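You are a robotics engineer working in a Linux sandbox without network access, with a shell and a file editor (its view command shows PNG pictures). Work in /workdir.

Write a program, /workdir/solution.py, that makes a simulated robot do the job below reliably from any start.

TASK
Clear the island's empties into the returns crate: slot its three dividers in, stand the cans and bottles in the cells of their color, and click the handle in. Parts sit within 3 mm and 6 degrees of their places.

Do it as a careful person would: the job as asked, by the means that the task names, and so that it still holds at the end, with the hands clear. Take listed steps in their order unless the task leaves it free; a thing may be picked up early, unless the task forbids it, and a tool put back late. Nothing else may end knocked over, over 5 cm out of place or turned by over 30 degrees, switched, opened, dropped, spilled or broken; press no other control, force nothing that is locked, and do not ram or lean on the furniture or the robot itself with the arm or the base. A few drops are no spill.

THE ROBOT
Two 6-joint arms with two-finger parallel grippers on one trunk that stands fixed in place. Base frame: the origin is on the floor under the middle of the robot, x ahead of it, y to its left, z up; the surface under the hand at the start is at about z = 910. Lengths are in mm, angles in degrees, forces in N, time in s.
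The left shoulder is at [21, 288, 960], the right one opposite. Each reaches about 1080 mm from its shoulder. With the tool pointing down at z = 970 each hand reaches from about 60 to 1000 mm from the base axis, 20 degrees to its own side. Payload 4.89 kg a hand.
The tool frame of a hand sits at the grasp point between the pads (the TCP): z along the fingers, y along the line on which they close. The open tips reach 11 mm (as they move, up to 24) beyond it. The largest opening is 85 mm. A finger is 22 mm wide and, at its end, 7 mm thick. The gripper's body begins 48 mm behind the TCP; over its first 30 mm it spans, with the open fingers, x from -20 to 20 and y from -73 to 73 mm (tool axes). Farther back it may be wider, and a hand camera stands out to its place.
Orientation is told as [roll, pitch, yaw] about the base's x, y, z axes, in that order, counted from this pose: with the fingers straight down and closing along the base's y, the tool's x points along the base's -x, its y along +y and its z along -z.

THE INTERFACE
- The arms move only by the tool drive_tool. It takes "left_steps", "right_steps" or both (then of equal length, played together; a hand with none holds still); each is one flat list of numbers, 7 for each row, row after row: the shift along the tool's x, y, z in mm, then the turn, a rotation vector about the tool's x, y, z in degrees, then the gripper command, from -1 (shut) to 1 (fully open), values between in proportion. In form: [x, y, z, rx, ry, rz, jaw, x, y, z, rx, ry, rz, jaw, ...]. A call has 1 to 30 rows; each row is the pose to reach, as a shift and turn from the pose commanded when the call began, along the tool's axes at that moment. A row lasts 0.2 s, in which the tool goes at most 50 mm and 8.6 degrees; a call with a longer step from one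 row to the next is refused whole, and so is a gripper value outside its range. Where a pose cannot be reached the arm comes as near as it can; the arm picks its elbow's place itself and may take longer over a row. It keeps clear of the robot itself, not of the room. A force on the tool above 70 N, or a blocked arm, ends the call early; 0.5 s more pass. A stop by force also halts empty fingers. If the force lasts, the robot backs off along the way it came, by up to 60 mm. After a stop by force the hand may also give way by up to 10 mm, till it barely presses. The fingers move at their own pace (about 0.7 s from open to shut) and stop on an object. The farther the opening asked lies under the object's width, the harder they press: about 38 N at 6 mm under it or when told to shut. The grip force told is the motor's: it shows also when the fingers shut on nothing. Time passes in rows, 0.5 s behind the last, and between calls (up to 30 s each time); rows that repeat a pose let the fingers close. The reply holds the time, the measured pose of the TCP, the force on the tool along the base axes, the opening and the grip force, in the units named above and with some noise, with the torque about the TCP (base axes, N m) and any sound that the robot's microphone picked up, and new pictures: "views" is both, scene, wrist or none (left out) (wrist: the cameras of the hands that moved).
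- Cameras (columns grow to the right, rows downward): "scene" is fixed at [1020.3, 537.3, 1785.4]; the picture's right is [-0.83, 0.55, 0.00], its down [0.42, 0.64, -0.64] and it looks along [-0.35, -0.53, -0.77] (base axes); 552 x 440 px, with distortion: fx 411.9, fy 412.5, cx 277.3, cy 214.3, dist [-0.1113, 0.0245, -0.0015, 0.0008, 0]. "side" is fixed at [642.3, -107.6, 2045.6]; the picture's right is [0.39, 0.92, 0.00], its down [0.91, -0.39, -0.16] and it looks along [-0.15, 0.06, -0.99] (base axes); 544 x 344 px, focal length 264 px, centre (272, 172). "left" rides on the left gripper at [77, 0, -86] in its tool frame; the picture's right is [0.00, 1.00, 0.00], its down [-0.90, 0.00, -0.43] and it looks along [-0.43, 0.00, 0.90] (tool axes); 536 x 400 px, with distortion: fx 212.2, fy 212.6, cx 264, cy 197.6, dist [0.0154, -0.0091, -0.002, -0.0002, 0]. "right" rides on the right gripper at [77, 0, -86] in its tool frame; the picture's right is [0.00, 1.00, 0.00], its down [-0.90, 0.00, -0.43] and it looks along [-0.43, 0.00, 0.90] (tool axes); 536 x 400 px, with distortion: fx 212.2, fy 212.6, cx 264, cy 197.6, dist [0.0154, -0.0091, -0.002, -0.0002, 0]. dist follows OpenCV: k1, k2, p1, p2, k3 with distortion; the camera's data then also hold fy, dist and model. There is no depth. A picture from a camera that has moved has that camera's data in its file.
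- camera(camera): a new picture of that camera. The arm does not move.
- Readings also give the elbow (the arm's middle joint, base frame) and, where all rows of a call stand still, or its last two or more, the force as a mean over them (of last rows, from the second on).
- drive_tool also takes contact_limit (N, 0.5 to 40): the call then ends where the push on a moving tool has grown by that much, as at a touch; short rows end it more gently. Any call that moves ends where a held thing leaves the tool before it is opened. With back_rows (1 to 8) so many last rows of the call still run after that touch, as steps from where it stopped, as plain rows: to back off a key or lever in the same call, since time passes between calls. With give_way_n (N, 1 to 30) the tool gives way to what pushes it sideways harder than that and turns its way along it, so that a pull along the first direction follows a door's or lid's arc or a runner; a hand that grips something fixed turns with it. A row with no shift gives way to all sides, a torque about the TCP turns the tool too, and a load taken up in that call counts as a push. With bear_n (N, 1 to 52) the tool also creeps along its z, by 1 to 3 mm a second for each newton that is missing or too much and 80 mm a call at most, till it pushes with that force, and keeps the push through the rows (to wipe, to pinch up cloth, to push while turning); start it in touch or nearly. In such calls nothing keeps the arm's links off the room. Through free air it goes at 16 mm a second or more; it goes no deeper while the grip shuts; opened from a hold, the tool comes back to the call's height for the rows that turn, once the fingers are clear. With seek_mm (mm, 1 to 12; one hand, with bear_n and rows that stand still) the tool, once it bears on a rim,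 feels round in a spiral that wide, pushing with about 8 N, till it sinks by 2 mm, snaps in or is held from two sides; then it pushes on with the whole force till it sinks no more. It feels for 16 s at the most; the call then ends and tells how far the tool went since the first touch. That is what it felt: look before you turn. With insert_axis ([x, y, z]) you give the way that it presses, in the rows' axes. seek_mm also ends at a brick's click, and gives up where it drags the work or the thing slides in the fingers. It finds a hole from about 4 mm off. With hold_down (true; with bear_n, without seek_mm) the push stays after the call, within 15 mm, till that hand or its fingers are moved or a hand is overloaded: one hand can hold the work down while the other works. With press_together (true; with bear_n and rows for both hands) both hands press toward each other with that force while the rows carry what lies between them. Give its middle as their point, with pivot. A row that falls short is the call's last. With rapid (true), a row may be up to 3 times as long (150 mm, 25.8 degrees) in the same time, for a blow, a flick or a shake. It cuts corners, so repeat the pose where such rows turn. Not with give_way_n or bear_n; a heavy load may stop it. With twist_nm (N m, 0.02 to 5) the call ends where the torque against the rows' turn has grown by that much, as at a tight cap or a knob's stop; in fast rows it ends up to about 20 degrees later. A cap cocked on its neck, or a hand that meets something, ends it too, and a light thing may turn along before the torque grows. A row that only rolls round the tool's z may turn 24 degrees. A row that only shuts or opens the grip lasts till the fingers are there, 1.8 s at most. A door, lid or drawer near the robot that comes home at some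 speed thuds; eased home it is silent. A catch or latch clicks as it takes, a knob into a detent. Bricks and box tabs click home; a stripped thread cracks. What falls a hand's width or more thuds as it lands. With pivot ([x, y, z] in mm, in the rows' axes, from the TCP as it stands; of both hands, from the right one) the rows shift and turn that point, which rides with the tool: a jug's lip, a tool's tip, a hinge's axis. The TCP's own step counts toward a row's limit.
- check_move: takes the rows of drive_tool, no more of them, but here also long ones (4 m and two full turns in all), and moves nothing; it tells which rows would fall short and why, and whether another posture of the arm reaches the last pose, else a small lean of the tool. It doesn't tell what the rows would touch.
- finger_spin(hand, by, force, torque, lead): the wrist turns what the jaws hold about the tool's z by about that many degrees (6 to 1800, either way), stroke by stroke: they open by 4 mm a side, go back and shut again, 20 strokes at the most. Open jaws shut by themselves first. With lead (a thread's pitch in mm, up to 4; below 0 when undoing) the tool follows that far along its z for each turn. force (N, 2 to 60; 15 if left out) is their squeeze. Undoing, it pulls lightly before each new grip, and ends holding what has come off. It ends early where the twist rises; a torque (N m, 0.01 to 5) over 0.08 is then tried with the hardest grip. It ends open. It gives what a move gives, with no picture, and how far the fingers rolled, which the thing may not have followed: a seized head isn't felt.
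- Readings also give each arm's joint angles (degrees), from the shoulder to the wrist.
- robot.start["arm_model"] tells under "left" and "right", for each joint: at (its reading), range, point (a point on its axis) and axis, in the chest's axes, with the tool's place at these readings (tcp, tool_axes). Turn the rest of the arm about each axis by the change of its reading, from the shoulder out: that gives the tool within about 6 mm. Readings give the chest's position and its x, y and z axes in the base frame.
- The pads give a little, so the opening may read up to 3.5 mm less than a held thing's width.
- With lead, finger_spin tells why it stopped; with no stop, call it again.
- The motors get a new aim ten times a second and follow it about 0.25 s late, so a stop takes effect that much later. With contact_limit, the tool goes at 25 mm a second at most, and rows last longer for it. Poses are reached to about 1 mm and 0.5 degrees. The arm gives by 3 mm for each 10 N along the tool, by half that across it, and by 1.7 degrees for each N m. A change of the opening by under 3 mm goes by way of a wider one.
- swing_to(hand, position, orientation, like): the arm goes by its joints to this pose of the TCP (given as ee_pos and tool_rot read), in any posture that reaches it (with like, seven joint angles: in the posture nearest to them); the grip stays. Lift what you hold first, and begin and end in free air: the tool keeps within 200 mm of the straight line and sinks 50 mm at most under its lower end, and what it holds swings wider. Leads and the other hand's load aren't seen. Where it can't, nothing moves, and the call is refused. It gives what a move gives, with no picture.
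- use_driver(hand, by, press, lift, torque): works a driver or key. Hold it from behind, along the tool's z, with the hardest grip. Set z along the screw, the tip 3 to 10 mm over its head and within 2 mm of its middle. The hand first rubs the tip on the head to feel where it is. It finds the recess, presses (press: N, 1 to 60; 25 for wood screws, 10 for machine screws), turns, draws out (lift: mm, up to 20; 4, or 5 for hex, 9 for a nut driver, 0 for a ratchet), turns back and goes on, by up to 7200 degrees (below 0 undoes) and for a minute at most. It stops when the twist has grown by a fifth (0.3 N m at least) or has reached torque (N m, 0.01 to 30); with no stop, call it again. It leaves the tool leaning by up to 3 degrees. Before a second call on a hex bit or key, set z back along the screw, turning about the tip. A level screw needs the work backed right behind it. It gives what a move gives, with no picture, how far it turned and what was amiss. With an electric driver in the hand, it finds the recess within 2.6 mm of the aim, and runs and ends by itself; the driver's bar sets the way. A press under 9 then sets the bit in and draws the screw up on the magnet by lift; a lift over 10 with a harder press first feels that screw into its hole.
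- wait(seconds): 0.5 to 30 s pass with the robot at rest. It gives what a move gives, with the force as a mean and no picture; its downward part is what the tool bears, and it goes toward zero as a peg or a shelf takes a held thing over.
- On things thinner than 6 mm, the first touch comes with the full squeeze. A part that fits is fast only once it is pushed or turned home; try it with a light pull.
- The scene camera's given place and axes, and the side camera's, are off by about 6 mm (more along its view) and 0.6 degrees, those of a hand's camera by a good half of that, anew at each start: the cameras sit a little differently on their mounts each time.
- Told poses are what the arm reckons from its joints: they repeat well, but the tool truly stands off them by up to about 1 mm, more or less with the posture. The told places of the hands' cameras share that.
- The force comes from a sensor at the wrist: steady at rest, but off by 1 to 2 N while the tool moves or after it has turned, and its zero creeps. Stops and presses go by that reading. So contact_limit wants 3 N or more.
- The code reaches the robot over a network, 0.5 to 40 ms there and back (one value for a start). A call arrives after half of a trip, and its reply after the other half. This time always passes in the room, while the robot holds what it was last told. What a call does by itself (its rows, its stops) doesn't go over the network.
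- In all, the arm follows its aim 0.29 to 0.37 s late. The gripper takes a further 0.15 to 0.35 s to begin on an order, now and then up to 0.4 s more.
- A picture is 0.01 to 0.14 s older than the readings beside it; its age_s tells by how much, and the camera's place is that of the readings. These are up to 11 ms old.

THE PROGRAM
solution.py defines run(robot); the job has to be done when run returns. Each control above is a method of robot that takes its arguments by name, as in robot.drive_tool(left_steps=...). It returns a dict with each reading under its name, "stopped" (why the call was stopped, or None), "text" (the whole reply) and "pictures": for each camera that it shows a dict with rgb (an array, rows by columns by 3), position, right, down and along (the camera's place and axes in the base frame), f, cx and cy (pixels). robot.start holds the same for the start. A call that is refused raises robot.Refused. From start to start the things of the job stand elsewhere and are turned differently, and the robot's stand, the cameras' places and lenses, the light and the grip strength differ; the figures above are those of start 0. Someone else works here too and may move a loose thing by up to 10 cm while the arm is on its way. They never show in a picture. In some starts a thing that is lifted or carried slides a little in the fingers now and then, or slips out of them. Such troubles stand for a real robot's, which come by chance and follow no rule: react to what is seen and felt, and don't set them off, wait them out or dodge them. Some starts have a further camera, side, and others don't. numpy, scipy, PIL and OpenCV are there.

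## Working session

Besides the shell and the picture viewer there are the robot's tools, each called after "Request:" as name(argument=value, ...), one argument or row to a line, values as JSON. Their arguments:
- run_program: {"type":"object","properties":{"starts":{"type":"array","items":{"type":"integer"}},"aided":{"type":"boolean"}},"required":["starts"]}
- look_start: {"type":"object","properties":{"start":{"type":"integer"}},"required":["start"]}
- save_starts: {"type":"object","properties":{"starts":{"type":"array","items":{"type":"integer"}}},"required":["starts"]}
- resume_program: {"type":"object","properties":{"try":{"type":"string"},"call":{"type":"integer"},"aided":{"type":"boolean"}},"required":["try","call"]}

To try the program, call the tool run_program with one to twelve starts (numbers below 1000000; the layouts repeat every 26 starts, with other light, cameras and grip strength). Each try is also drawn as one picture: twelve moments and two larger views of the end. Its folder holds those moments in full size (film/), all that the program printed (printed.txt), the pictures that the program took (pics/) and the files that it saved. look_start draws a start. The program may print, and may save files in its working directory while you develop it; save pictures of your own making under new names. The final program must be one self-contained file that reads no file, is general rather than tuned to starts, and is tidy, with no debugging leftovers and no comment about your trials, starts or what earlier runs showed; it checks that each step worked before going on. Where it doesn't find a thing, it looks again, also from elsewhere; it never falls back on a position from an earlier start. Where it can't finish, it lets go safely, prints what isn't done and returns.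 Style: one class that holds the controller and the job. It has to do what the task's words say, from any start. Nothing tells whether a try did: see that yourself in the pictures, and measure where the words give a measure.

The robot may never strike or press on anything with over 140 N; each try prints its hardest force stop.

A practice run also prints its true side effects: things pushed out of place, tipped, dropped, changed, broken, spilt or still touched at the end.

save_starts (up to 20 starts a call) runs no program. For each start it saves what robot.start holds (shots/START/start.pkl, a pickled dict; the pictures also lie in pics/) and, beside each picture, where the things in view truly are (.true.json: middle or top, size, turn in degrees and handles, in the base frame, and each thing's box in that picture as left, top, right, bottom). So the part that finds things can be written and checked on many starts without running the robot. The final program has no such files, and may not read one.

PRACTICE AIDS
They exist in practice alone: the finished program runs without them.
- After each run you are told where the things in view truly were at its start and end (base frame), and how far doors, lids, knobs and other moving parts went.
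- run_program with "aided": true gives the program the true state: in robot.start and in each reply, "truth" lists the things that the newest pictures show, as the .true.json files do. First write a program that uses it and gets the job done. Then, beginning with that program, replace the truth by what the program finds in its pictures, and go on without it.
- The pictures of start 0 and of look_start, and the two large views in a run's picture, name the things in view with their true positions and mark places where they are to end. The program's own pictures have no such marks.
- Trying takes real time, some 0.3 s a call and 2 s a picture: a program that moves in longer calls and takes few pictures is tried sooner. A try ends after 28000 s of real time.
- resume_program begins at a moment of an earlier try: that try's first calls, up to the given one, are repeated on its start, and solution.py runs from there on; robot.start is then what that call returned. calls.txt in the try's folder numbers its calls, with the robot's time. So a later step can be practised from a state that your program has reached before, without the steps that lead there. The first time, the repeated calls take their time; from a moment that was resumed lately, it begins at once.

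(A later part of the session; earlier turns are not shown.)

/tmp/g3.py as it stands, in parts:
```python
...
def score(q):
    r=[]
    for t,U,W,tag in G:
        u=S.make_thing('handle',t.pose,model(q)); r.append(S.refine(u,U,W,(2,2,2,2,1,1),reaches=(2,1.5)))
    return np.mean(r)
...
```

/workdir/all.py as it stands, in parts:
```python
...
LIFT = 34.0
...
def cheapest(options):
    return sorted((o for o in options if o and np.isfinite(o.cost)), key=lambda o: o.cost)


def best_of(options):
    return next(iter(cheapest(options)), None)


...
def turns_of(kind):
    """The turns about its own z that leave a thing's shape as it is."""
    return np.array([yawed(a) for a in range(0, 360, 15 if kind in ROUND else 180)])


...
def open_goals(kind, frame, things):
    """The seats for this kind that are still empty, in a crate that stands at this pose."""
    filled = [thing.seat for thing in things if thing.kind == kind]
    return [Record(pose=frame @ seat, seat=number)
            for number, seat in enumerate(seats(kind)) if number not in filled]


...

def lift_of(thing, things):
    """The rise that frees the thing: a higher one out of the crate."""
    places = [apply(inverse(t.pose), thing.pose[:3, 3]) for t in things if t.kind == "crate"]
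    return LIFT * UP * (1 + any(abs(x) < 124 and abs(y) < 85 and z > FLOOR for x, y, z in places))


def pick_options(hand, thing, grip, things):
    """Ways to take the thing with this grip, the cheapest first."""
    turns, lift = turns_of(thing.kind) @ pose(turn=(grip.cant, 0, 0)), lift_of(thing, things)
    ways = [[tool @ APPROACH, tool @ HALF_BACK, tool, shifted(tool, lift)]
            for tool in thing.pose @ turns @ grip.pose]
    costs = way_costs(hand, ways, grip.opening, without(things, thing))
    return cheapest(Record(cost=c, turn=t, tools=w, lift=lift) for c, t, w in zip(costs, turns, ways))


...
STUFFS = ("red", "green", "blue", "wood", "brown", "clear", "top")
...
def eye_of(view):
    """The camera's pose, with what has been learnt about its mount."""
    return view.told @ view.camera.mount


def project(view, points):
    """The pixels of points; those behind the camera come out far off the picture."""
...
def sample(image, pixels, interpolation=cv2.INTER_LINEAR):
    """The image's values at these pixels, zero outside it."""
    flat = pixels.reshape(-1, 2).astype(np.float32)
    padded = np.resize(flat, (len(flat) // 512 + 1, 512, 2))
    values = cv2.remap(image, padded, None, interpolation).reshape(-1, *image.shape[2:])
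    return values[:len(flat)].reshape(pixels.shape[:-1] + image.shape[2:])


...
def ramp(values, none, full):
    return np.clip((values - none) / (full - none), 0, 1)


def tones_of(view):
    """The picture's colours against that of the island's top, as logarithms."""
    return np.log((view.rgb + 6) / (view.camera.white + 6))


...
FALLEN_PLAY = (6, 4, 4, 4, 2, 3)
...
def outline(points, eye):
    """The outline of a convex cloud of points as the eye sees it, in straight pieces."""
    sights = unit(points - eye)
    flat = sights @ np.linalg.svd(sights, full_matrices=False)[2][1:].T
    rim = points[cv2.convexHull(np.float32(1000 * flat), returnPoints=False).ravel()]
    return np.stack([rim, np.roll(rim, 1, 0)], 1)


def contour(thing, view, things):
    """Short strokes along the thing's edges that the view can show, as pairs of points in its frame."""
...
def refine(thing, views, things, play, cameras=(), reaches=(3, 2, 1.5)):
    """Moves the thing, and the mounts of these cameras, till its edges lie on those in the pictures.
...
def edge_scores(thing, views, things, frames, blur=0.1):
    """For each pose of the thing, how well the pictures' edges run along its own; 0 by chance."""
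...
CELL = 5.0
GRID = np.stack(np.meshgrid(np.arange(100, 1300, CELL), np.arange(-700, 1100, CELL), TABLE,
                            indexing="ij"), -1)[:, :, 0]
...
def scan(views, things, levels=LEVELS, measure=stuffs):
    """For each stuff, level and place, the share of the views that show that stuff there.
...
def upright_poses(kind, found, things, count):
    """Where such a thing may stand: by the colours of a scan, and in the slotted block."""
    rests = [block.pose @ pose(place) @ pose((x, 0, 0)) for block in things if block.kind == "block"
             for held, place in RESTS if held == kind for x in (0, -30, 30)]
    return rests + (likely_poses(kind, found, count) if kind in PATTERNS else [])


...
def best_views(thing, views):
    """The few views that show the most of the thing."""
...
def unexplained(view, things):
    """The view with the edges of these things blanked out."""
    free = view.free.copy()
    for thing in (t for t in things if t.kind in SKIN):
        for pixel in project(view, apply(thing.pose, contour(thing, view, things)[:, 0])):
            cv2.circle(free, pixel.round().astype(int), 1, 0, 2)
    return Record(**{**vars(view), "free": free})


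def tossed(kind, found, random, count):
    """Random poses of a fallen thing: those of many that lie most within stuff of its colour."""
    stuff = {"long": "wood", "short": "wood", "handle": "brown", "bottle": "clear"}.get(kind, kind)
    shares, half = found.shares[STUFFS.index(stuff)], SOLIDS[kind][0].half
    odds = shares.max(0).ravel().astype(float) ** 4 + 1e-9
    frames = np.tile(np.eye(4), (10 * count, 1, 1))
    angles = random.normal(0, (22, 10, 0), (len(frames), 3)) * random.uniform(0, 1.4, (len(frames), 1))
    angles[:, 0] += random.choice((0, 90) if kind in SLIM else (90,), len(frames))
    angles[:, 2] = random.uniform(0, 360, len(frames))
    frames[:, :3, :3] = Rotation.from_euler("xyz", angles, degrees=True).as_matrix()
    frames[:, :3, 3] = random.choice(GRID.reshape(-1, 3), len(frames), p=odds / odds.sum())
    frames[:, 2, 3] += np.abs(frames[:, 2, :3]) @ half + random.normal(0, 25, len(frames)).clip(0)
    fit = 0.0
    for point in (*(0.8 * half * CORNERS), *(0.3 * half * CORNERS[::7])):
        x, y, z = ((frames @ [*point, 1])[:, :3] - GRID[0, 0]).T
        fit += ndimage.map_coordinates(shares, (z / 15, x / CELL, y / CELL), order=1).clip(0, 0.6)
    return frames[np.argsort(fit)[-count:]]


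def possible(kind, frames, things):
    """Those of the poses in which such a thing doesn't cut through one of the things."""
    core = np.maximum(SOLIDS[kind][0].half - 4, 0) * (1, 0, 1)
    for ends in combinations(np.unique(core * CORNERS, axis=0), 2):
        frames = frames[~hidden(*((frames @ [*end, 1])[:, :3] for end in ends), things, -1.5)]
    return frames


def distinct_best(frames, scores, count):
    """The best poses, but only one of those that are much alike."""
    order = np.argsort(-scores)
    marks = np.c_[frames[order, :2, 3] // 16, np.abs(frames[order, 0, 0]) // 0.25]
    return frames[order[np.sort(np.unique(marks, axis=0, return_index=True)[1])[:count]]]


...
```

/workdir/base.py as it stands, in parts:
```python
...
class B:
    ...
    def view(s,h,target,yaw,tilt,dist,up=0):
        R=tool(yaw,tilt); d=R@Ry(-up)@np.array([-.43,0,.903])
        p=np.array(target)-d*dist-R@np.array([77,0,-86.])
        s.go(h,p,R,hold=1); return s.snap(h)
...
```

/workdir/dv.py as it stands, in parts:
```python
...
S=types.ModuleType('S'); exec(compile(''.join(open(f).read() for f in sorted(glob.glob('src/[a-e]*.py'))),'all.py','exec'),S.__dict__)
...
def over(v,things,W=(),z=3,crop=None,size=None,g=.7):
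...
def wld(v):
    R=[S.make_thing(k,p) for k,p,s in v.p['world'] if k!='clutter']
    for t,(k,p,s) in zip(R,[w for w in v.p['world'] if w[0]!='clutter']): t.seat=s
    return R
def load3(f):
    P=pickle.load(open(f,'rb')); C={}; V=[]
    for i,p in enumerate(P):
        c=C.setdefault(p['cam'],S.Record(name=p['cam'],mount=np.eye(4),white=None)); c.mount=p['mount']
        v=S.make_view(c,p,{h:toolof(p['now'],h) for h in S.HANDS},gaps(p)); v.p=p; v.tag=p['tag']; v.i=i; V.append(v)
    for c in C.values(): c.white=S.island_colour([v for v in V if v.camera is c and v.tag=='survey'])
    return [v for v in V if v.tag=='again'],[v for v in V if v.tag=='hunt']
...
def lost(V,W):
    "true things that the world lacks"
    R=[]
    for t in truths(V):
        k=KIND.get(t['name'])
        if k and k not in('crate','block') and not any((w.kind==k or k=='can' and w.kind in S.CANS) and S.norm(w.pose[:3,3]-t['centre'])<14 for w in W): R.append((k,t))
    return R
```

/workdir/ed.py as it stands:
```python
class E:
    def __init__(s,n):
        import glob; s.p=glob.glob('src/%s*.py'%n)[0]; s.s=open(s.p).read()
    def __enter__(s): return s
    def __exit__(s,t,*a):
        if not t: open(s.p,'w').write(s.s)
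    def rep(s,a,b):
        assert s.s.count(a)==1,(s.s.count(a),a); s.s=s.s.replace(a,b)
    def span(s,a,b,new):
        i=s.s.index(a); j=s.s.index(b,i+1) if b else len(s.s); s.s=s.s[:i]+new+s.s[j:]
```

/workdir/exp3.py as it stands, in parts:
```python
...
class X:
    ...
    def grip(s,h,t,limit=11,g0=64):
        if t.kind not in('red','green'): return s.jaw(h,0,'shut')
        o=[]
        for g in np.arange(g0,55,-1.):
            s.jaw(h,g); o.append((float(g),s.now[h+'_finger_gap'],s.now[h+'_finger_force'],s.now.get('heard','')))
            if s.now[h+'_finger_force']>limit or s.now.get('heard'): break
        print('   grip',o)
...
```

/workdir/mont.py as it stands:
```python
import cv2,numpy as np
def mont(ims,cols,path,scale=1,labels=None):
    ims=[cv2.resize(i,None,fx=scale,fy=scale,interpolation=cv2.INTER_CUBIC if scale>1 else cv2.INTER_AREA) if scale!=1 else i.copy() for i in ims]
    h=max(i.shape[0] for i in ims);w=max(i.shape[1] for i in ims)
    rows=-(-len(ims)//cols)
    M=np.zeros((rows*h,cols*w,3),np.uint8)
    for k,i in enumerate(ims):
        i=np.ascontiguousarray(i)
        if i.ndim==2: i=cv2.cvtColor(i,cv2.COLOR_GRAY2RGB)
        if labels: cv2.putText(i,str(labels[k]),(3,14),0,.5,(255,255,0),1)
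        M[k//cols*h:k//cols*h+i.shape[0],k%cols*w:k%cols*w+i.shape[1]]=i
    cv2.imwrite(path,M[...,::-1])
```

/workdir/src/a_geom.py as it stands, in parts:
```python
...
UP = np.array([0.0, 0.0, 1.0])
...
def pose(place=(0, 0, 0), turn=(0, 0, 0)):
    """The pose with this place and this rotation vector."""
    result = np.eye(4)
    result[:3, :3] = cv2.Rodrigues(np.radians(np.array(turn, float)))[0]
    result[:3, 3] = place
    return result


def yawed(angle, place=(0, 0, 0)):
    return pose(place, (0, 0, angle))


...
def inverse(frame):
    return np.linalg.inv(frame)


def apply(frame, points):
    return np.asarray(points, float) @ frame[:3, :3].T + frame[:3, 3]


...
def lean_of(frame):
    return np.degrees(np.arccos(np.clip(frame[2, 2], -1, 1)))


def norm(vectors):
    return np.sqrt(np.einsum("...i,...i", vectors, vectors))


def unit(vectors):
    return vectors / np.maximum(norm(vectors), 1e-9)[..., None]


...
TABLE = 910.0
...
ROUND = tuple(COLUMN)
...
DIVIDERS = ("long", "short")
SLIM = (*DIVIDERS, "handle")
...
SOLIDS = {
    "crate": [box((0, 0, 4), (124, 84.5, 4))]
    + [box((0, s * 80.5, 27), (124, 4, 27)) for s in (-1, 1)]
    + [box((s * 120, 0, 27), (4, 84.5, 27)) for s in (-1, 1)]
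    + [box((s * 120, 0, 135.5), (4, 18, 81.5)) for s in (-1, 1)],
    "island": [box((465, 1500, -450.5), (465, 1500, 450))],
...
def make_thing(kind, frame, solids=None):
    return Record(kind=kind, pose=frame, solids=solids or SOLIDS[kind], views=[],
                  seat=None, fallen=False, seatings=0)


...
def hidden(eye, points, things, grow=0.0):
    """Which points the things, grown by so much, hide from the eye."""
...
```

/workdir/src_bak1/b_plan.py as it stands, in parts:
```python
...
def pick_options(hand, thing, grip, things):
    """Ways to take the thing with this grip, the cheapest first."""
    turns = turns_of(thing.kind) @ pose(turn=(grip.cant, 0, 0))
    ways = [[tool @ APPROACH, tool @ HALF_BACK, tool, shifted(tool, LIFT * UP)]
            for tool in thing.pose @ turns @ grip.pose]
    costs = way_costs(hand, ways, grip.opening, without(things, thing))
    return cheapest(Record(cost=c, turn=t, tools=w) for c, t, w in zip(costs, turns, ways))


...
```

```bash
cd /workdir && pkill -f m4.py; python3 - <<'E'
import sys; sys.path.insert(0,'.')
from ed import E
with E('d_l') as e:
    e.span('def fit_fallen','def align','''def fit_loosely(kind, frame, views, things):
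    """A thing of this kind, fitted freely from this pose, with its score."""
    thing = make_thing(kind, frame)
    views = best_views(thing, views)
    agreement = refine(thing, views, things, FALLEN_PLAY, reaches=(5, 4, 3, 2, 1.5))
    thing.score = (edge_scores(thing, views, things, thing.pose[None])[0] + agreement) / 2
    thing.views, thing.fallen = views, True
    return thing


def fit_fallen(guess, views, things):
    """The best fit to a thing that may lie anyhow, from many starts round a guess."""
    random, kind = np.random.default_rng(0), guess.kind
    spread = (3, 3, 12, 3, 3, 0) if kind in ROUND else (12, 5, 5, 50 if kind == "handle" else 20, 1, 1)
    best = fit_loosely(kind, guess.pose, views, things)
    for scale in (1, 1, 0.5):
        frames = [best.pose @ pose(nudge[:3], nudge[3:]) @ pose(turn=(flip, 0, 0))
                  for nudge, flip in zip(scale * random.normal(0, spread, (24, 6)), cycle((0, 180)))]
        fits = [fit_loosely(kind, frame, views, things) for frame in frames]
        best = max([best] + fits, key=lambda fit: fit.score)
    if kind == "handle" and lean_of(best.pose) > 90:
        best.pose = best.pose @ pose(turn=(180, 0, 0))
    return best


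def breadth(kind, frames, view):
    """How much a view can tell about such a thing in these poses: little if it shows it edge on."""
    sights = unit(frames[:, :3, 3] - eye_of(view)[:3, 3])
    return ramp(np.abs((sights * frames[:, :3, 1]).sum(1)), 0, 0.5) if kind in DIVIDERS else 1.0


def fallen_guesses(kind, views, things):
    """Things of this kind, lying anyhow, where the views show such edges; the likeliest first."""
    random, views = np.random.default_rng(len(views)), [unexplained(view, things) for view in views]
    standing = [t for t in things if t.kind not in ("block", "crate")]
    frames = tossed(kind, scan(views, standing, np.arange(0, 121, 15)), random, 120000)
    model = make_thing(kind, frames[-1])
    for blur, count in ((4, 400), (3, 200), (3, 100), (2, 50), (2, 30), (1, 20), (1, 10)):
        frames = possible(kind, frames, things)
        scores = [edge_scores(model, views, [], part, blur, partial(breadth, kind, part))
                  for part in np.array_split(frames, len(frames) // 3000 + 1)]
        best = distinct_best(frames, np.concatenate(scores), count)
        nudges = random.normal(0, blur * np.array([1.5, 1, 1, 1.5, 0.7, 0.7]), (12000 // count, 6))
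        frames = np.concatenate([best] + [best @ pose(nudge[:3], nudge[3:]) for nudge in nudges])
    upright = upright_poses(kind, scan(views, things), things, 3)
    upright += [goal.pose for crate in things if crate.kind == "crate"
                for goal in open_goals(kind, crate.pose, things)]
    guesses = [fit_loosely(kind, frame, views, things) for frame in (*best, *upright)]
    for g in guesses:
        g.all = edge_scores(g, views, things, g.pose[None], 0.1, partial(breadth, kind, g.pose[None]))[0]
    return sorted(guesses, key=lambda g: -g.all)[:3]


''')
with E('d_f') as e:
    e.rep('def edge_scores(thing, views, things, frames, blur=0.1):','def edge_scores(thing, views, things, frames, blur=0.1, weight=lambda view: 1.0):')
    e.rep('''        total += (grain[..., 0] * (x * x - y * y) + grain[..., 1] * 2 * x * y).sum(1)
        count += (3 * sample(view.free, pixels).sum(1) + len(strokes)) / 4
''','''        total += weight(view) * (grain[..., 0] * (x * x - y * y) + grain[..., 1] * 2 * x * y).sum(1)
        count += (3 * weight(view) * sample(view.free, pixels).sum(1) + len(strokes)) / 4
''')
E
cat > m4.py <<'E'
from dv import *
n=0
for f in sorted(glob.glob('eps/*.pkl')):
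    if not any(f[8:-4]==a for a in sys.argv[3:]): continue
    n+=1
    if n%2!=int(sys.argv[1]): continue
    A,H=load3(f); W=wld(H[0]); L=lost(A,W)
    for k in dict.fromkeys(k for k,t in L):
        if k not in sys.argv[2].split(): continue
        T=[t for kk,t in L if kk==k]
        if k=='can': k='green'
        t0=time.time(); G=S.fallen_guesses(k,A,W); o=''; t1=time.time()-t0; done=False
        for g in G:
            t=min(T,key=lambda t:S.norm(t['centre']-g.pose[:3,3])); d=S.norm(t['centre']-g.pose[:3,3])
            o+=' | d%3.0f l%3.0f %.2f %.2f'%(d,S.lean_of(g.pose),getattr(g,'all',0),g.score)
            C=max((H[i:i+3] for i in range(0,len(H),3)),key=lambda C:-max(S.norm(S.project(v,g.pose[None,:3,3])[0]-(264,130)) for v in C))
            if not done and max(S.norm(S.project(v,g.pose[None,:3,3])[0]-(264,130)) for v in C)<90:
                done=True; t0=time.time(); g=S.fit_fallen(g,C,W); o+=' -> d%.1f l%3.0f %.2f %.0fs'%(S.norm(t['centre']-g.pose[:3,3]),S.lean_of(g.pose),g.score,time.time()-t0)
        print(f[8:-4].ljust(6),k,'%.0fs'%t1,'t%3d'%T[0]['tilt'],o,flush=True)
E
cat > two.sh <<'E'
f=$1; shift; (python3 $f 0 "$@" > o0.txt 2>&1 & python3 $f 1 "$@" > o1.txt 2>&1; wait); cat o0.txt o1.txt | sort
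E
sh two.sh m4.py short 0_022 0_043 1_022 2_039 3_042 3_066 4_036 4_057 5_049 12_023 12_042 9_022
```

```text
0_022  short 31s t 90  | d  3 l 90 0.53 0.54 | d  3 l 93 0.47 0.49 | d  4 l 90 0.46 0.51
0_043  short 34s t 90  | d  3 l 92 0.57 0.52 | d  3 l 91 0.48 0.49 | d  1 l 83 0.41 0.49
12_023 short 28s t  0  | d335 l102 0.32 0.32 -> d331.8 l 61 0.43 11s | d340 l100 0.31 0.32 | d357 l100 0.30 0.30
12_042 short 30s t  0  | d340 l 96 0.37 0.40 -> d322.8 l 75 0.34 12s | d340 l 96 0.37 0.40 | d329 l 96 0.36 0.44
1_022  short 30s t 90  | d  2 l 90 0.57 0.53 | d219 l 89 0.30 0.28 -> d242.2 l 68 0.46 11s | d218 l 91 0.30 0.30
2_039  short 27s t  0  | d268 l 57 0.40 0.40 -> d270.9 l 64 0.37 12s | d273 l 60 0.35 0.36 | d266 l 61 0.33 0.39
3_042  short 26s t  0  | d359 l103 0.44 0.47 -> d366.2 l 69 0.39 12s | d355 l102 0.43 0.45 | d342 l102 0.39 0.41
3_066  short 29s t  0  | d  1 l  1 0.41 0.51 -> d1.7 l  0 0.77 13s | d311 l 96 0.37 0.33 | d529 l 83 0.32 0.33
4_036  short 28s t 90  | d  3 l 89 0.50 0.53 | d 12 l 95 0.41 0.42 | d 18 l106 0.35 0.35
4_057  short 29s t 93  | d  3 l 93 0.52 0.53 -> d1.0 l 93 0.74 11s | d  2 l 88 0.50 0.54 | d  2 l 89 0.49 0.54
5_049  short 26s t  0  | d210 l 74 0.35 0.41 -> d200.2 l 82 0.39 12s | d227 l100 0.34 0.21 | d232 l 98 0.33 0.22
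9_022  short 29s t  0  | d  1 l  0 0.48 0.67 -> d0.7 l  0 0.77 11s | d317 l107 0.33 0.32 | d 17 l  1 0.32 0.49
```

```bash
cd /workdir && cat > m5.py <<'E'
from dv import *
ims=[]
for n in '2_039 3_042'.split():
    A,H=load3('eps/013_%s.pkl'%n); W=wld(H[0])
    g=S.fallen_guesses('short',A,W)[0]
    B=S.best_views(g,A)
    ims.append(np.hstack([over(v,[g],[],3,g.pose[:3,3],(390,300)) for v in B]))
    R=[]
    for v in B:
        u=S.unexplained(v,W); u.rgb=v.rgb*(0.3+0.7*u.free[...,None]); R.append(over(u,[g],[],3,g.pose[:3,3],(390,300)))
    ims.append(np.hstack(R))
cv2.imwrite('v/a.png',np.vstack(ims)[...,::-1])
E
python3 m5.py
```

```text
(no output)
```

View /workdir/v/a.png

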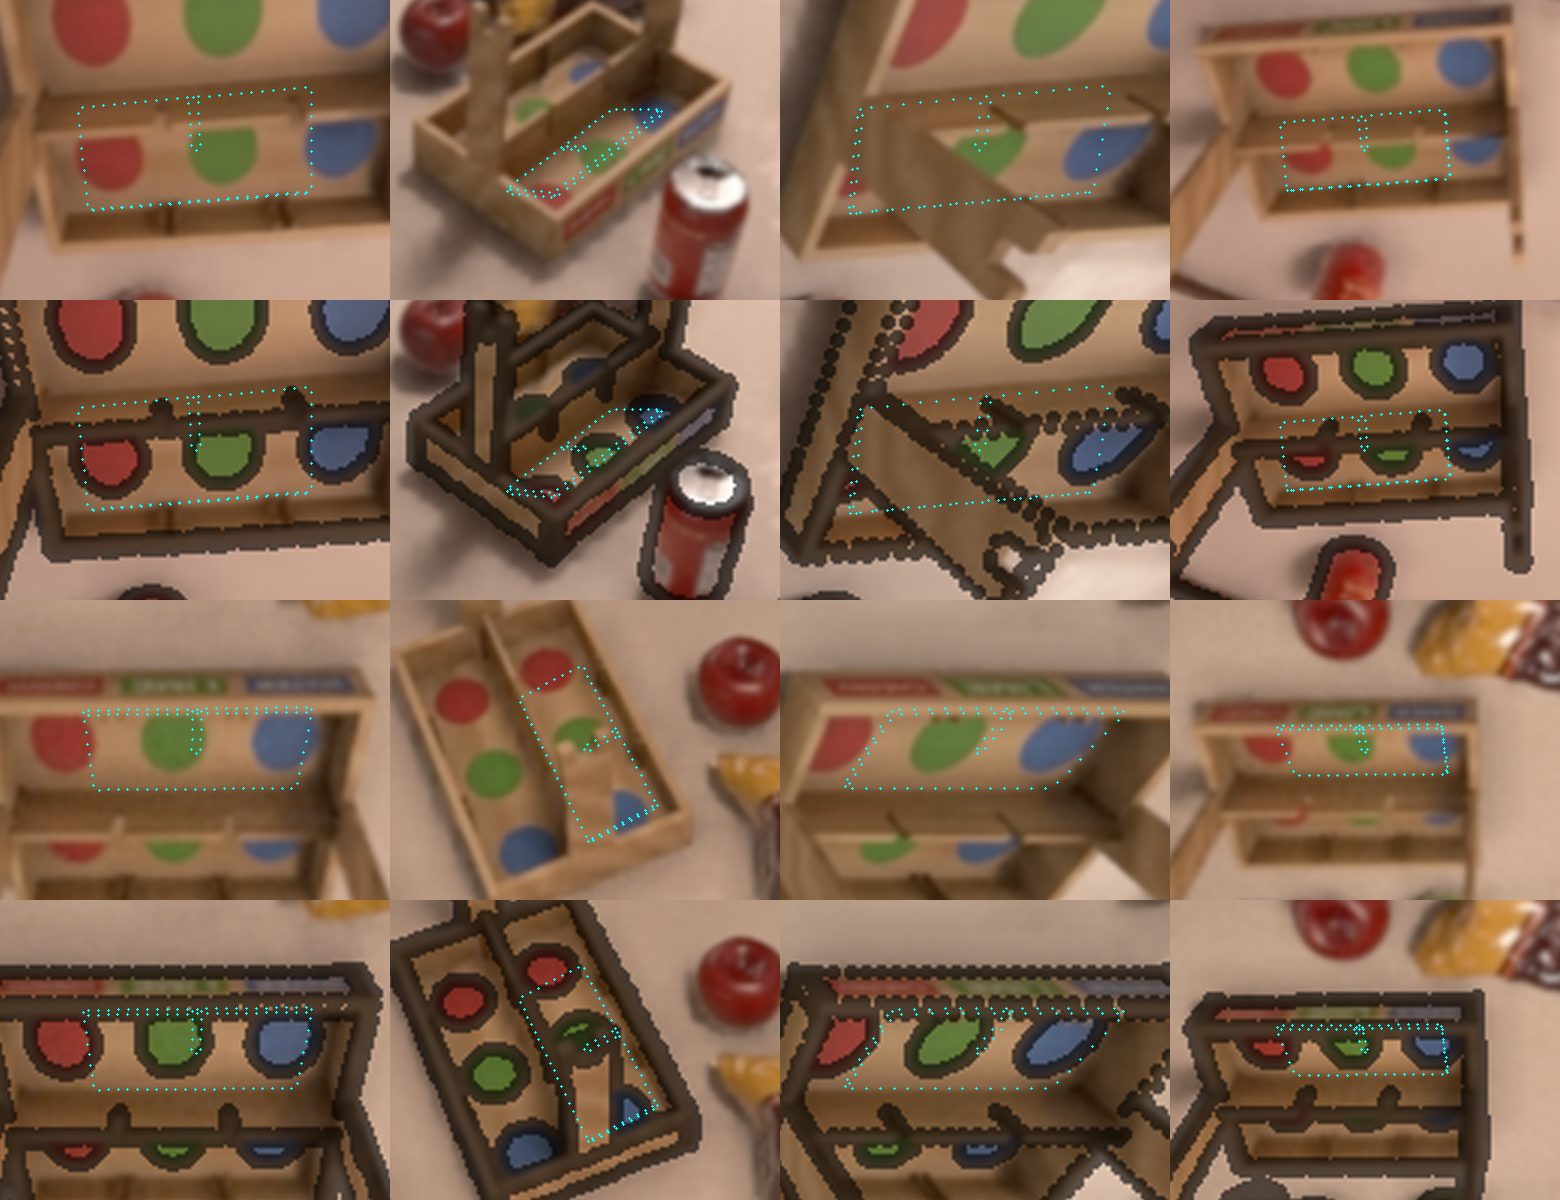

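```bash
cd /workdir && python3 - <<'E'
import sys; sys.path.insert(0,'.')
from ed import E
with E('d_l') as e:
    e.span('def tossed','def possible','''def filling(kind, frames, shares):
    """For each pose of such a thing, how fully it lies within stuff of its colour."""
    points = SOLIDS[kind][0].half * list(product((-0.8, -0.4, 0.15, 0.4, 0.8), [0], (-0.6, 0, 0.6)))
    places = points @ frames[:, :3, :3].transpose(0, 2, 1) + frames[:, None, :3, 3] - GRID[0, 0]
    x, y, z = places.T
    return ndimage.map_coordinates(shares, (z / 10, x / CELL, y / CELL), order=1).clip(0, 0.7).mean(0) / 0.7


def tossed(kind, shares, random, count):
    """Random poses of a fallen thing where there is stuff of its colour, many of them level."""
    odds = shares.max(0).ravel().astype(float).clip(0, 0.7) ** 4 + 1e-9
    frames = np.tile(np.eye(4), (count, 1, 1))
    angles = random.normal(0, (22, 10, 0), (count, 3)) * random.uniform(-1, 1.4, (count, 1)).clip(0)
    angles[:, 0] += random.choice((0, 90) if kind in SLIM else (90,), count)
    angles[:, 2] = random.uniform(0, 360, count)
    frames[:, :3, :3] = Rotation.from_euler("xyz", angles, degrees=True).as_matrix()
    frames[:, :3, 3] = random.choice(GRID.reshape(-1, 3), count, p=odds / odds.sum())
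    frames[:, 2, 3] += np.abs(frames[:, 2, :3]) @ SOLIDS[kind][0].half
    frames[:, 2, 3] += random.normal(0, 25, count).clip(0)
    return frames[np.argsort(filling(kind, frames, shares))[-count // 8:]]


''')
    e.rep('''    frames = tossed(kind, scan(views, standing, np.arange(0, 121, 15)), random, 120000)
''','''    stuff = {"long": "wood", "short": "wood", "handle": "brown", "bottle": "clear"}.get(kind, kind)
    shares = scan(views, standing, np.arange(0, 121, 10)).shares[STUFFS.index(stuff)]
    frames = np.concatenate([tossed(kind, shares, random, 100000) for _ in range(10)])
    globals().update(SH=shares, FR=frames)
''')
    e.rep('''        scores = [edge_scores(model, views, [], part, blur, partial(breadth, kind, part))
''','''        scores = [edge_scores(model, views, [], part, blur, partial(breadth, kind, part))
                  * filling(kind, part, shares) ** 2
''')
    e.rep('g.pose[None]))[0]\n','g.pose[None]))[0] * filling(kind, g.pose[None], shares)[0] ** 2\n')
E
cat > m5.py <<'E'
from dv import *
for n in '0_022 1_022 2_039 2_063 3_042 4_036 5_049 5_070 12_023 12_042 11_028 9_022'.split()[int(sys.argv[1])::2]:
    A,H=load3('eps/013_%s.pkl'%n); W=wld(H[0]); t=[t for k,t in lost(A,W) if k=='short'][0]
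    G=S.fallen_guesses('short',A,W); U=[S.unexplained(v,W) for v in A]
    T=S.yawed(t['yaw'],t['centre'])@S.pose(turn=(t['tilt'],0,0))
    F=S.FR; near=(S.norm(F[:,:3,3]-T[:3,3])<15)&(np.abs(F[:,:3,0]@T[:3,0])>.99)&(np.abs(F[:,:3,1]@T[:3,1])>.96)
    def d(P):
        th=S.make_thing('short',P); return 'd%3.0f l%3.0f f%.2f '%(S.norm(P[:3,3]-T[:3,3]),S.lean_of(P),S.filling('short',P[None],S.SH)[0])+' '.join('%.2f'%S.edge_scores(th,U,[],P[None],b,S.partial(S.breadth,'short',P[None]))[0] for b in (4,1))
    print(n.ljust(6),'near',near.sum(),'minf %.2f'%S.filling('short',F[:1],S.SH)[0],'T',d(T),' | '.join(['']+[d(g.pose) for g in G]),flush=True)
E
sh two.sh m5.py
```

```text
0_022  near 140 minf 0.56 T d  0 l 90 f1.00 0.18 0.39  | d  3 l 90 f0.67 0.18 0.39 | d 19 l 55 f0.95 0.18 0.23 | d 20 l 54 f0.93 0.17 0.22
11_028 near 171 minf 0.49 T d  0 l  0 f1.00 0.33 0.51  | d  5 l  1 f1.00 0.33 0.53 | d  5 l  2 f1.00 0.33 0.52 | d  5 l  2 f1.00 0.33 0.52
12_023 near 36 minf 0.51 T d  0 l  0 f0.65 0.23 0.37  | d317 l  7 f0.96 0.20 0.30 | d320 l  9 f0.94 0.20 0.31 | d318 l  9 f0.96 0.20 0.29
12_042 near 23 minf 0.45 T d  0 l  0 f0.55 0.24 0.38  | d330 l  9 f0.97 0.22 0.23 | d353 l119 f0.98 0.16 0.19 | d332 l  5 f0.92 0.22 0.22
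1_022  near 118 minf 0.58 T d  0 l 90 f1.00 0.21 0.41  | d  2 l 91 f1.00 0.22 0.44 | d  3 l 91 f0.93 0.22 0.43 | d  1 l 90 f1.00 0.20 0.37
2_039  near 104 minf 0.52 T d  0 l  0 f0.97 0.24 0.43  | d  2 l  5 f0.96 0.25 0.42 | d  4 l  8 f0.94 0.26 0.43 | d  4 l  8 f0.94 0.26 0.42
2_063  near 118 minf 0.54 T d  0 l  0 f0.96 0.24 0.43  | d  1 l  3 f0.97 0.24 0.42 | d  4 l  9 f0.96 0.25 0.41 | d  2 l  2 f0.94 0.24 0.42
3_042  near 18 minf 0.44 T d  0 l  0 f0.36 0.19 0.28  | d378 l 23 f1.00 0.14 0.19 | d345 l108 f0.82 0.19 0.24 | d383 l 18 f1.00 0.14 0.18
4_036  near 0 minf 0.45 T d  0 l 90 f0.20 0.24 0.40  | d356 l 24 f1.00 0.18 0.25 | d302 l 16 f0.92 0.14 0.25 | d356 l 23 f1.00 0.18 0.25
5_049  near 66 minf 0.50 T d  0 l  0 f0.89 0.26 0.43  | d  2 l  5 f0.90 0.26 0.41 | d  2 l  3 f0.90 0.26 0.41 | d  2 l  3 f0.90 0.26 0.41
5_070  near 87 minf 0.47 T d  0 l  0 f1.00 0.27 0.44  | d  2 l  2 f1.00 0.27 0.44 | d  1 l  1 f0.99 0.28 0.45 | d  1 l  0 f1.00 0.27 0.44
9_022  near 51 minf 0.44 T d  0 l  0 f0.46 0.18 0.34  | d294 l 15 f0.98 0.13 0.19 | d291 l 19 f0.97 0.14 0.18 | d298 l 21 f0.98 0.13 0.18
```

```bash
cd /workdir && python3 - <<'E'
import sys; sys.path.insert(0,'.')
from ed import E
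with E('b') as e:
    e.span('def lift_of','def pick_options','''def over_crate(places, things):
    """Which of the places are within the crate's outline."""
    crate = next(t for t in things if t.kind == "crate")
    return (np.abs(apply(inverse(crate.pose), places))[..., :2] < SOLIDS["crate"][0].half[:2]).all(-1)


''')
    e.rep('''    turns, lift = turns_of(thing.kind) @ pose(turn=(grip.cant, 0, 0)), lift_of(thing, things)
''','''    turns = turns_of(thing.kind) @ pose(turn=(grip.cant, 0, 0))
    lift = LIFT * UP * (2 if thing.kind != "crate" and over_crate(thing.pose[:3, 3], things) else 1)
''')
with E('d_l') as e:
    e.rep('contour(thing, view, things)[:, 0])):','contour(thing, view, [])[:, 0])):')
    e.span('def fallen_guesses','def align','''def fallen_guesses(kind, views, things):
    """Things of this kind, lying anyhow, where the views show such edges; the likeliest first.

    The crate is full of lookalike edges, so the places in it only compete with one another.
    """
    def rating(frames, blur):
        scores = edge_scores(model, views, [], frames, blur, partial(breadth, kind, frames))
        return scores * filling(kind, frames, shares)

    random, views = np.random.default_rng(len(views)), [unexplained(view, things) for view in views]
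    stuff = {"long": "wood", "short": "wood", "handle": "brown", "bottle": "clear"}.get(kind, kind)
    standing = [t for t in things if t.kind in ("island", *ROUND)]
    shares = scan(views, standing, np.arange(0, 121, 10)).shares[STUFFS.index(stuff)]
    pool = np.concatenate([tossed(kind, shares, random, 100000) for _ in range(10)])
    model, inside, groups = make_thing(kind, pool[-1]), over_crate(pool[:, :3, 3], things), []
    for frames in (pool[inside], pool[~inside]):
        for blur, count in ((4, 300), (3, 150), (3, 80), (2, 40), (2, 20), (1, 10), (1, 4)):
            frames = possible(kind, frames, things)
            scores = [rating(frames[k:k + 3000], blur) for k in range(0, len(frames), 3000)]
            best = distinct_best(frames, np.concatenate([[], *scores]), count)
            nudges = random.normal(0, blur * np.array([1.5, 1, 1, 1.5, 0.7, 0.7]), (7000 // count, 6))
            frames = np.concatenate([best] + [best @ pose(nudge[:3], nudge[3:]) for nudge in nudges])
        groups.append(best)
    crate = next(t for t in things if t.kind == "crate")
    groups.append([goal.pose for goal in open_goals(kind, crate.pose, things)])
    groups.append(upright_poses(kind, scan(views, things), things, 3))
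    groups = [[fit_loosely(kind, frame, views, things) for frame in frames] for frames in groups]
    return cheapest(best_of(group) for group in groups)


''')
    e.rep('''    thing.views, thing.fallen = views, True
''','''    thing.views, thing.fallen, thing.cost = views, True, -thing.score
''')
E
sh two.sh m4.py short 0_022 0_043 1_022 2_039 3_042 3_066 4_036 4_057 5_049 12_023 12_042 9_022
```

```text
0_022  short 27s t 90  | d  2 l 88 0.00 0.54 | d212 l 17 0.00 0.40 | d295 l  1 0.00 0.15 | d133 l  1 0.00 0.02 -> d113.5 l 89 0.20 11s
0_043  short 28s t 90  | d  1 l 82 0.00 0.45 | d216 l 27 0.00 0.38 -> d220.6 l 16 0.48 10s | d229 l  3 0.00 0.13 | d171 l  1 0.00 0.02
12_023 short 26s t  0  | d344 l 87 0.00 0.49 -> d348.9 l 73 0.40 11s | d 12 l 10 0.00 0.40 | d 20 l  1 0.00 0.18 | d371 l  1 0.00 0.05
12_042 short 26s t  0  | d355 l 27 0.00 0.41 -> d347.1 l173 0.47 11s | d 50 l  0 0.00 0.19 | d369 l  1 0.00 0.08 | d352 l  1 0.00 0.02
1_022  short 28s t 90  | d  3 l 91 0.00 0.56 | d277 l133 0.00 0.28 -> d325.2 l 68 0.24 11s | d187 l  2 0.00 0.15 | d201 l  0 0.00 0.02
2_039  short 25s t  0  | d  1 l  3 0.00 0.57 -> d1.0 l  0 0.70 11s | d251 l123 0.00 0.27 | d305 l  0 0.00 0.07 | d184 l  1 0.00 0.06
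3_042  short 28s t  0  | d  2 l  1 0.00 0.41 | d517 l 28 0.00 0.36 | d349 l 31 0.00 0.33 -> d363.4 l 82 0.28 12s | d378 l  1 0.00 0.06
3_066  short 28s t  0  | d  2 l  0 0.00 0.43 -> d1.1 l  3 0.67 12s | d517 l149 0.00 0.34 | d318 l 29 0.00 0.20 | d298 l  1 0.00 0.08
4_036  short 27s t 90  | d357 l 18 0.00 0.41 -> d355.9 l167 0.46 12s | d 28 l111 0.00 0.41 | d 34 l  1 0.00 0.17 | d362 l  0 0.00 0.07
4_057  short 31s t 93  | d271 l 18 0.00 0.39 -> d282.0 l 21 0.62 11s | d511 l148 0.00 0.29 | d 31 l  1 0.00 0.14 | d286 l  1 0.00 0.05
5_049  short 26s t  0  | d  1 l  0 0.00 0.55 | d271 l 92 0.00 0.24 | d130 l  1 0.00 0.16 | d199 l  0 0.00 0.03 -> d204.0 l143 0.12 11s
9_022  short 28s t  0  | d  2 l  1 0.00 0.61 -> d0.7 l  0 0.78 11s | d298 l 21 0.00 0.35 | d488 l 96 0.00 0.34 | d367 l  0 0.00 0.09
```

```bash
cd /workdir && python3 - <<'E'
import sys; sys.path.insert(0,'.')
from ed import E
with E('d_l') as e:
    e.rep('''    model, inside, groups =''','''    globals().update(SH=shares, FR=pool)
    model, inside, groups =''')
    e.rep('''    random, kind = np.random.default_rng(0), guess.kind
''','''    random, kind = np.random.default_rng(0), guess.kind
    views = [unexplained(view, things) for view in views]
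''')
E
sed -i "s/^for n in .*/for n in sys.argv[2:][int(sys.argv[1])::2]:/" m5.py; sh two.sh m5.py 4_036 4_057 12_042 3_042; sh two.sh m4.py short 4_057 12_042 3_066 9_022 0_043 4_036
```

```text
12_042 near 22 minf 0.46 T d  0 l  0 f0.54 0.17 0.27  | d355 l 27 f0.99 0.16 0.23 | d 50 l  0 f0.00 0.03 0.01 | d369 l  1 f0.83 -0.05 -0.04 | d352 l  1 f0.74 0.15 0.18
3_042  near 8 minf 0.44 T d  0 l  0 f0.34 0.15 0.26  | d  2 l  1 f0.37 0.15 0.24 | d517 l 28 f0.65 0.19 0.27 | d349 l 31 f0.96 0.15 0.21 | d378 l  1 f0.54 -0.05 -0.05
4_036  near 0 minf 0.47 T d  0 l 90 f0.20 0.21 0.37  | d357 l 18 f0.97 0.16 0.22 | d 28 l111 f0.70 0.14 0.20 | d 34 l  1 f0.37 0.12 0.05 | d362 l  0 f0.76 -0.04 -0.04
4_057  near 0 minf 0.48 T d  0 l 93 f0.22 0.21 0.37  | d271 l 18 f0.99 0.10 0.16 | d511 l148 f0.68 0.18 0.25 | d 31 l  1 f0.51 0.11 0.08 | d286 l  1 f0.78 -0.05 -0.04
0_043  short 31s t 90  | d  1 l 82 0.00 0.45 | d216 l 27 0.00 0.38 -> d208.9 l 42 0.39 11s | d229 l  3 0.00 0.13 | d171 l  1 0.00 0.02
12_042 short 31s t  0  | d355 l 27 0.00 0.41 -> d371.5 l 21 0.26 13s | d 50 l  0 0.00 0.19 | d369 l  1 0.00 0.08 | d352 l  1 0.00 0.02
3_066  short 30s t  0  | d  2 l  0 0.00 0.43 -> d4.1 l  3 0.60 11s | d517 l149 0.00 0.34 | d318 l 29 0.00 0.20 | d298 l  1 0.00 0.08
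4_036  short 31s t 90  | d357 l 18 0.00 0.41 -> d349.5 l  6 0.37 12s | d 28 l111 0.00 0.41 | d 34 l  1 0.00 0.17 | d362 l  0 0.00 0.07
4_057  short 30s t 93  | d271 l 18 0.00 0.39 -> d272.8 l 11 0.38 10s | d511 l148 0.00 0.29 | d 31 l  1 0.00 0.14 | d286 l  1 0.00 0.05
9_022  short 28s t  0  | d  2 l  1 0.00 0.61 -> d0.8 l  0 0.71 11s | d298 l 21 0.00 0.35 | d488 l 96 0.00 0.34 | d367 l  0 0.00 0.09
```

```bash
cd /workdir && cat > m6.py <<'E'
from dv import *
for n in '0_022 1_022 2_039 3_042 4_036 5_049 12_042 11_028 9_022'.split():
    A,H=load3('eps/013_%s.pkl'%n); W=wld(H[0]); t=[t for k,t in lost(A,W) if k=='short'][0]
    T=S.yawed(t['yaw'],t['centre'])@S.pose(turn=(t['tilt'],0,0)); P=S.apply(T,[(x,0,z) for x in(-50,-25,25,50) for z in(0,20)]); o=''
    for v in A:
        p=S.project(v,P); ok=(S.sample(v.free,p)==1)&~S.hidden(S.eye_of(v)[:3,3],P,W)
        if ok.sum()>3:
            r,g,b=np.median(S.sample(np.float32(S.tones_of(v)),p)[ok],0); o+=' | %4.1f %4.2f %4.2f'%((r+g+b)/3,r-g,b-g)
    print(n.ljust(6),o, [w.pose[:3,3] for w in W if w.kind=='island'])
E
python3 m6.py
```

```text
0_022   | -0.3 0.15 -0.32 | -0.2 0.11 -0.18 | -0.3 0.13 -0.26 | -0.3 0.13 -0.27 | -0.5 0.13 -0.27 | -0.2 0.12 -0.22 | -0.2 0.11 -0.22 | -0.1 0.09 -0.18 [array([ 215., -500.,  910.])]
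1_022   | -0.3 0.13 -0.25 | -0.3 0.15 -0.28 | -0.3 0.13 -0.33 | -0.2 0.14 -0.29 | -0.6 0.15 -0.30 | -0.2 0.12 -0.25 | -0.2 0.12 -0.25 | -0.0 0.08 -0.17 [array([ 165., -400.,  910.])]
2_039   | -0.8 0.16 -0.32 | -0.5 0.07 -0.13 | -0.7 0.14 -0.32 | -0.7 0.16 -0.31 | -0.9 0.14 -0.33 | -0.4 0.10 -0.17 | -0.4 0.12 -0.20 | -0.4 0.11 -0.20 [array([ 160., -405.,  910.])]
3_042   | -0.9 0.18 -0.33 | -0.9 0.19 -0.39 | -1.2 0.22 -0.51 | -1.1 0.23 -0.46 | -1.2 0.25 -0.50 | -1.3 0.24 -0.51 | -1.2 0.24 -0.46 [array([ 265., -405.,  910.])]
4_036   | -0.4 0.15 -0.31 | -0.4 0.15 -0.31 | -0.3 0.17 -0.32 | -0.3 0.16 -0.32 | -0.4 0.17 -0.32 | -0.4 0.17 -0.33 | -0.3 0.16 -0.32 [array([ 215., -455.,  910.])]
5_049   | -0.7 0.15 -0.26 | -0.5 0.10 -0.16 | -0.8 0.17 -0.31 | -0.9 0.16 -0.29 | -0.5 0.11 -0.17 | -0.9 0.20 -0.40 | -0.8 0.16 -0.36 | -0.5 0.13 -0.21 [array([ 220., -450.,  910.])]
12_042  |  0.1 -0.05 -0.09 | -0.7 0.18 -0.27 | -0.7 0.17 -0.32 | -0.8 0.19 -0.33 | -0.8 0.22 -0.33 | -0.7 0.20 -0.33 | -0.7 0.21 -0.35 [array([ 220., -450.,  910.])]
11_028  | -0.7 0.18 -0.25 | -0.9 0.16 -0.28 | -0.9 0.18 -0.27 | -0.8 0.15 -0.26 | -1.0 0.21 -0.35 | -0.9 0.20 -0.35 | -0.6 0.15 -0.22 [array([ 225., -550.,  910.])]
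9_022   | -0.4 0.06 -0.13 | -0.5 0.10 -0.17 | -0.9 0.17 -0.25 | -0.8 0.16 -0.29 | -1.7 0.32 -0.60 | -1.5 0.31 -0.52 | -1.3 0.25 -0.47 [array([ 265., -550.,  910.])]
```

```bash
cd /workdir && python3 - <<'E'
import sys; sys.path.insert(0,'.')
from ed import E
with E('d_l') as e:
    e.span('def fallen_guesses','def align','''def evolve(kind, frames, views, shares, things):
    """A few poses of such a thing, bred from these, that best agree with edges and colours."""
    random, model = np.random.default_rng(0), make_thing(kind, pose((700, 0, TABLE + 30), (90, 0, 0)))
    for blur, count in ((4, 300), (3, 150), (3, 80), (2, 40), (2, 20), (1, 10), (1, 4)):
        frames, scores = possible(kind, frames, things), []
        for part in (frames[k:k + 3000] for k in range(0, len(frames), 3000)):
            edges = edge_scores(model, views, [], part, blur, partial(breadth, kind, part))
            scores.extend(edges * filling(kind, part, shares) ** 2)
        best = distinct_best(frames, np.array(scores), count)
        nudges = random.normal(0, blur * np.array([1.5, 1, 1, 1.5, 0.7, 0.7]), (7000 // count, 6))
        frames = np.concatenate([best] + [best @ pose(nudge[:3], nudge[3:]) for nudge in nudges])
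    return best


def fallen_guesses(kind, views, crate, things):
    """Things of this kind, lying anyhow, where the views hint at one; the likeliest first.

    The crate is full of lookalike edges, so the places in it only compete with one another.
    """
    stuff = {"long": "wood", "short": "wood", "handle": "brown", "bottle": "clear"}.get(kind, kind)
    standing = [t for t in things if t.kind in ("island", *ROUND)]
    shares = scan(views, standing, np.arange(0, 121, 10)).shares[STUFFS.index(stuff)]
    pool = np.concatenate([tossed(kind, shares, np.random.default_rng(k), 100000) for k in range(10)])
    inside, bare = over_crate(pool[:, :3, 3], things), [unexplained(view, things) for view in views]
    groups = [evolve(kind, frames, bare, shares, things) for frames in (pool[inside], pool[~inside])]
    groups.append([goal.pose for goal in open_goals(kind, crate.pose, things)])
    groups.append(upright_poses(kind, scan(views, things), things, 3))
    return cheapest(best_of(fit_loosely(kind, frame, bare, things) for frame in group) for group in groups)


''')
    e.rep('''    random, model = np.random.default_rng(0), make_thing(kind, pose((700, 0, TABLE + 30), (90, 0, 0)))
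''','''    random = np.random.default_rng(0)
''')
    e.rep('edges = edge_scores(model, views,','model = make_thing(kind, part[0])\n            edges = edge_scores(model, views,')
E
sed -i 's/S.fallen_guesses(k,A,W)/S.fallen_guesses(k,A,W[1],W)/; s/ %.2f %.2f.%(d,S.lean_of(g.pose),getattr(g,.all.,0),/ %.2f'"'"'%(d,S.lean_of(g.pose),/' m4.py
sh two.sh m4.py short 0_022 0_043 1_022 2_039 3_042 3_066 4_036 4_057 5_049 12_023 12_042 9_022
```

```text
0_022  short 26s t 90  | d  1 l 82 0.50 | d180 l 99 0.40 -> d188.3 l 83 0.33 11s | d295 l  1 0.15 | d133 l  1 0.02
0_043  short 25s t 90  | d  1 l 84 0.49 | d228 l  7 0.32 -> d219.5 l 10 0.33 10s | d229 l  3 0.13 | d171 l  1 0.02
12_023 short 21s t  0  | d334 l 84 0.43 -> d348.0 l 72 0.38 10s | d  7 l  7 0.43 | d 20 l  1 0.18 | d371 l  1 0.05
12_042 short 21s t  0  | d 56 l 90 0.44 | d352 l145 0.34 -> d338.5 l 33 0.23 11s | d 50 l  0 0.19 | d369 l  1 0.08
1_022  short 26s t 90  | d  3 l 93 0.54 | d240 l 14 0.40 -> d254.5 l 28 0.24 12s | d187 l  2 0.15 | d201 l  0 0.02
2_039  short 22s t  0  | d  4 l  8 0.56 -> d6.6 l 12 0.61 11s | d292 l 88 0.34 | d305 l  0 0.07 | d184 l  1 0.06
3_042  short 20s t  0  | d384 l  5 0.41 | d  2 l  1 0.41 | d  5 l164 0.38 | d378 l  1 0.06 -> d369.7 l 45 0.08 12s
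3_066  short 21s t  0  | d  2 l  0 0.43 -> d4.1 l  3 0.60 11s | d  7 l  1 0.37 | d306 l  3 0.34 | d298 l  1 0.08
4_036  short 21s t 90  | d  2 l 89 0.56 | d349 l  9 0.40 -> d365.8 l 25 0.27 12s | d 34 l  1 0.17 | d362 l  0 0.07
4_057  short 22s t 93  | d  2 l 88 0.55 -> d0.9 l 93 0.69 11s | d286 l 97 0.38 | d 31 l  1 0.14 | d286 l  1 0.05
5_049  short 24s t  0  | d  1 l  1 0.54 | d245 l  4 0.37 | d130 l  1 0.16 | d199 l  0 0.03 -> d188.8 l 12 0.08 12s
9_022  short 20s t  0  | d  2 l  1 0.61 -> d0.8 l  0 0.71 11s | d 33 l 88 0.39 | d310 l  4 0.34 | d367 l  0 0.09
```

```bash
cd /workdir && sh two.sh m4.py "long handle can bottle" 2_018 2_091 2_321 3_018 3_091 3_106 4_018 4_091 4_103 5_018 5_033 7_018 7_029 1_068 11_048 11_268
```

```text
11_048 handle 47s t 90  | d  3 l 98 0.65 -> d0.9 l 86 0.65 12s | d 17 l  4 0.40 | d372 l 16 0.20 | d360 l  0 0.10
11_268 handle 49s t 90  | d  4 l 73 0.57 -> d1.3 l 88 0.59 12s | d  3 l  1 0.49 | d424 l 11 0.22 | d355 l  0 0.10
1_068  handle 39s t180  | d  2 l  6 0.66 -> d0.8 l  1 0.72 15s | d  1 l  2 0.65 | d245 l  2 0.14
2_018  green 34s t 90  | d 10 l 87 0.40 -> d5.4 l 89 0.42 10s | d 40 l  5 0.18 | d276 l  1 0.05
2_018  long 27s t 95  | d  1 l 94 0.62 -> d1.0 l 96 0.67 12s | d  2 l 86 0.55 | d208 l  2 0.10 | d150 l  2 0.09
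2_091  green 26s t 90  | d 11 l 88 0.38 -> d3.9 l 91 0.45 11s | d 38 l  3 0.11 | d277 l  0 0.03
2_091  handle 48s t 90  | d  3 l 87 0.67 -> d0.7 l 85 0.71 13s | d  2 l  2 0.48 | d270 l  0 0.22
2_321  green 29s t 90  | d 10 l 86 0.41 -> d4.6 l 93 0.45 11s | d 40 l  5 0.18 | d277 l  0 0.09
2_321  handle 42s t 90  | d  8 l104 0.62 -> d1.4 l 89 0.70 11s | d  3 l  1 0.45 | d318 l  0 0.04
3_018  bottle 40s t 90  | d  5 l 93 0.48 -> d1.3 l 90 0.49 9s | d 79 l  1 0.19 | d412 l108 0.18 | d388 l  2 0.10
3_018  long 22s t 92  | d  2 l 94 0.58 -> d1.3 l 93 0.68 11s | d286 l  2 0.42 | d246 l  3 0.19 | d103 l  2 0.12
3_091  bottle 46s t 90  | d  5 l 91 0.51 -> d1.4 l 90 0.53 9s | d432 l118 0.30 | d 73 l  1 0.27 | d392 l  1 0.09
3_091  handle 45s t  0  | d  5 l131 0.66 -> d8.6 l 52 0.66 11s | d  2 l  1 0.60 | d415 l  0 0.07
3_106  bottle 47s t 90  | d 10 l 89 0.48 -> d1.3 l 90 0.54 10s | d 79 l  1 0.20 | d430 l120 0.18 | d391 l  1 0.15
3_106  handle 38s t  0  | d  3 l  7 0.65 -> d2.0 l  3 0.67 14s | d  3 l  1 0.59 | d416 l  0 0.10
4_018  long 27s t 90  | d  1 l 88 0.62 -> d0.8 l 90 0.67 12s | d339 l 48 0.25 | d 31 l  4 0.22 | d310 l  3 0.17
4_091  handle 47s t 11  | d 48 l 62 0.54 -> d45.9 l 11 0.62 13s | d776 l  4 0.25 | d855 l  2 0.23 | d250 l  1 0.12
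4_103  handle 45s t 11  | d  1 l 12 0.56 | d773 l  1 0.23 | d250 l  1 0.09
5_018  long 24s t 37  | d  1 l 36 0.60 -> d1.2 l 36 0.66 12s | d293 l  9 0.32 | d 30 l  3 0.23 | d273 l  2 0.14
5_033  long 24s t 37  | d  2 l 38 0.57 -> d1.5 l 36 0.63 13s | d297 l  4 0.36 | d 29 l  5 0.25 | d277 l  1 0.12
7_018  long 23s t 90  | d  2 l 89 0.42 -> d1.2 l 92 0.66 11s | d255 l  3 0.22 | d175 l  1 0.16 | d219 l  2 0.06
7_029  long 24s t 90  | d  3 l 90 0.51 -> d8.2 l104 0.60 13s | d255 l  4 0.27 | d177 l  1 0.17 | d216 l  0 0.06
```

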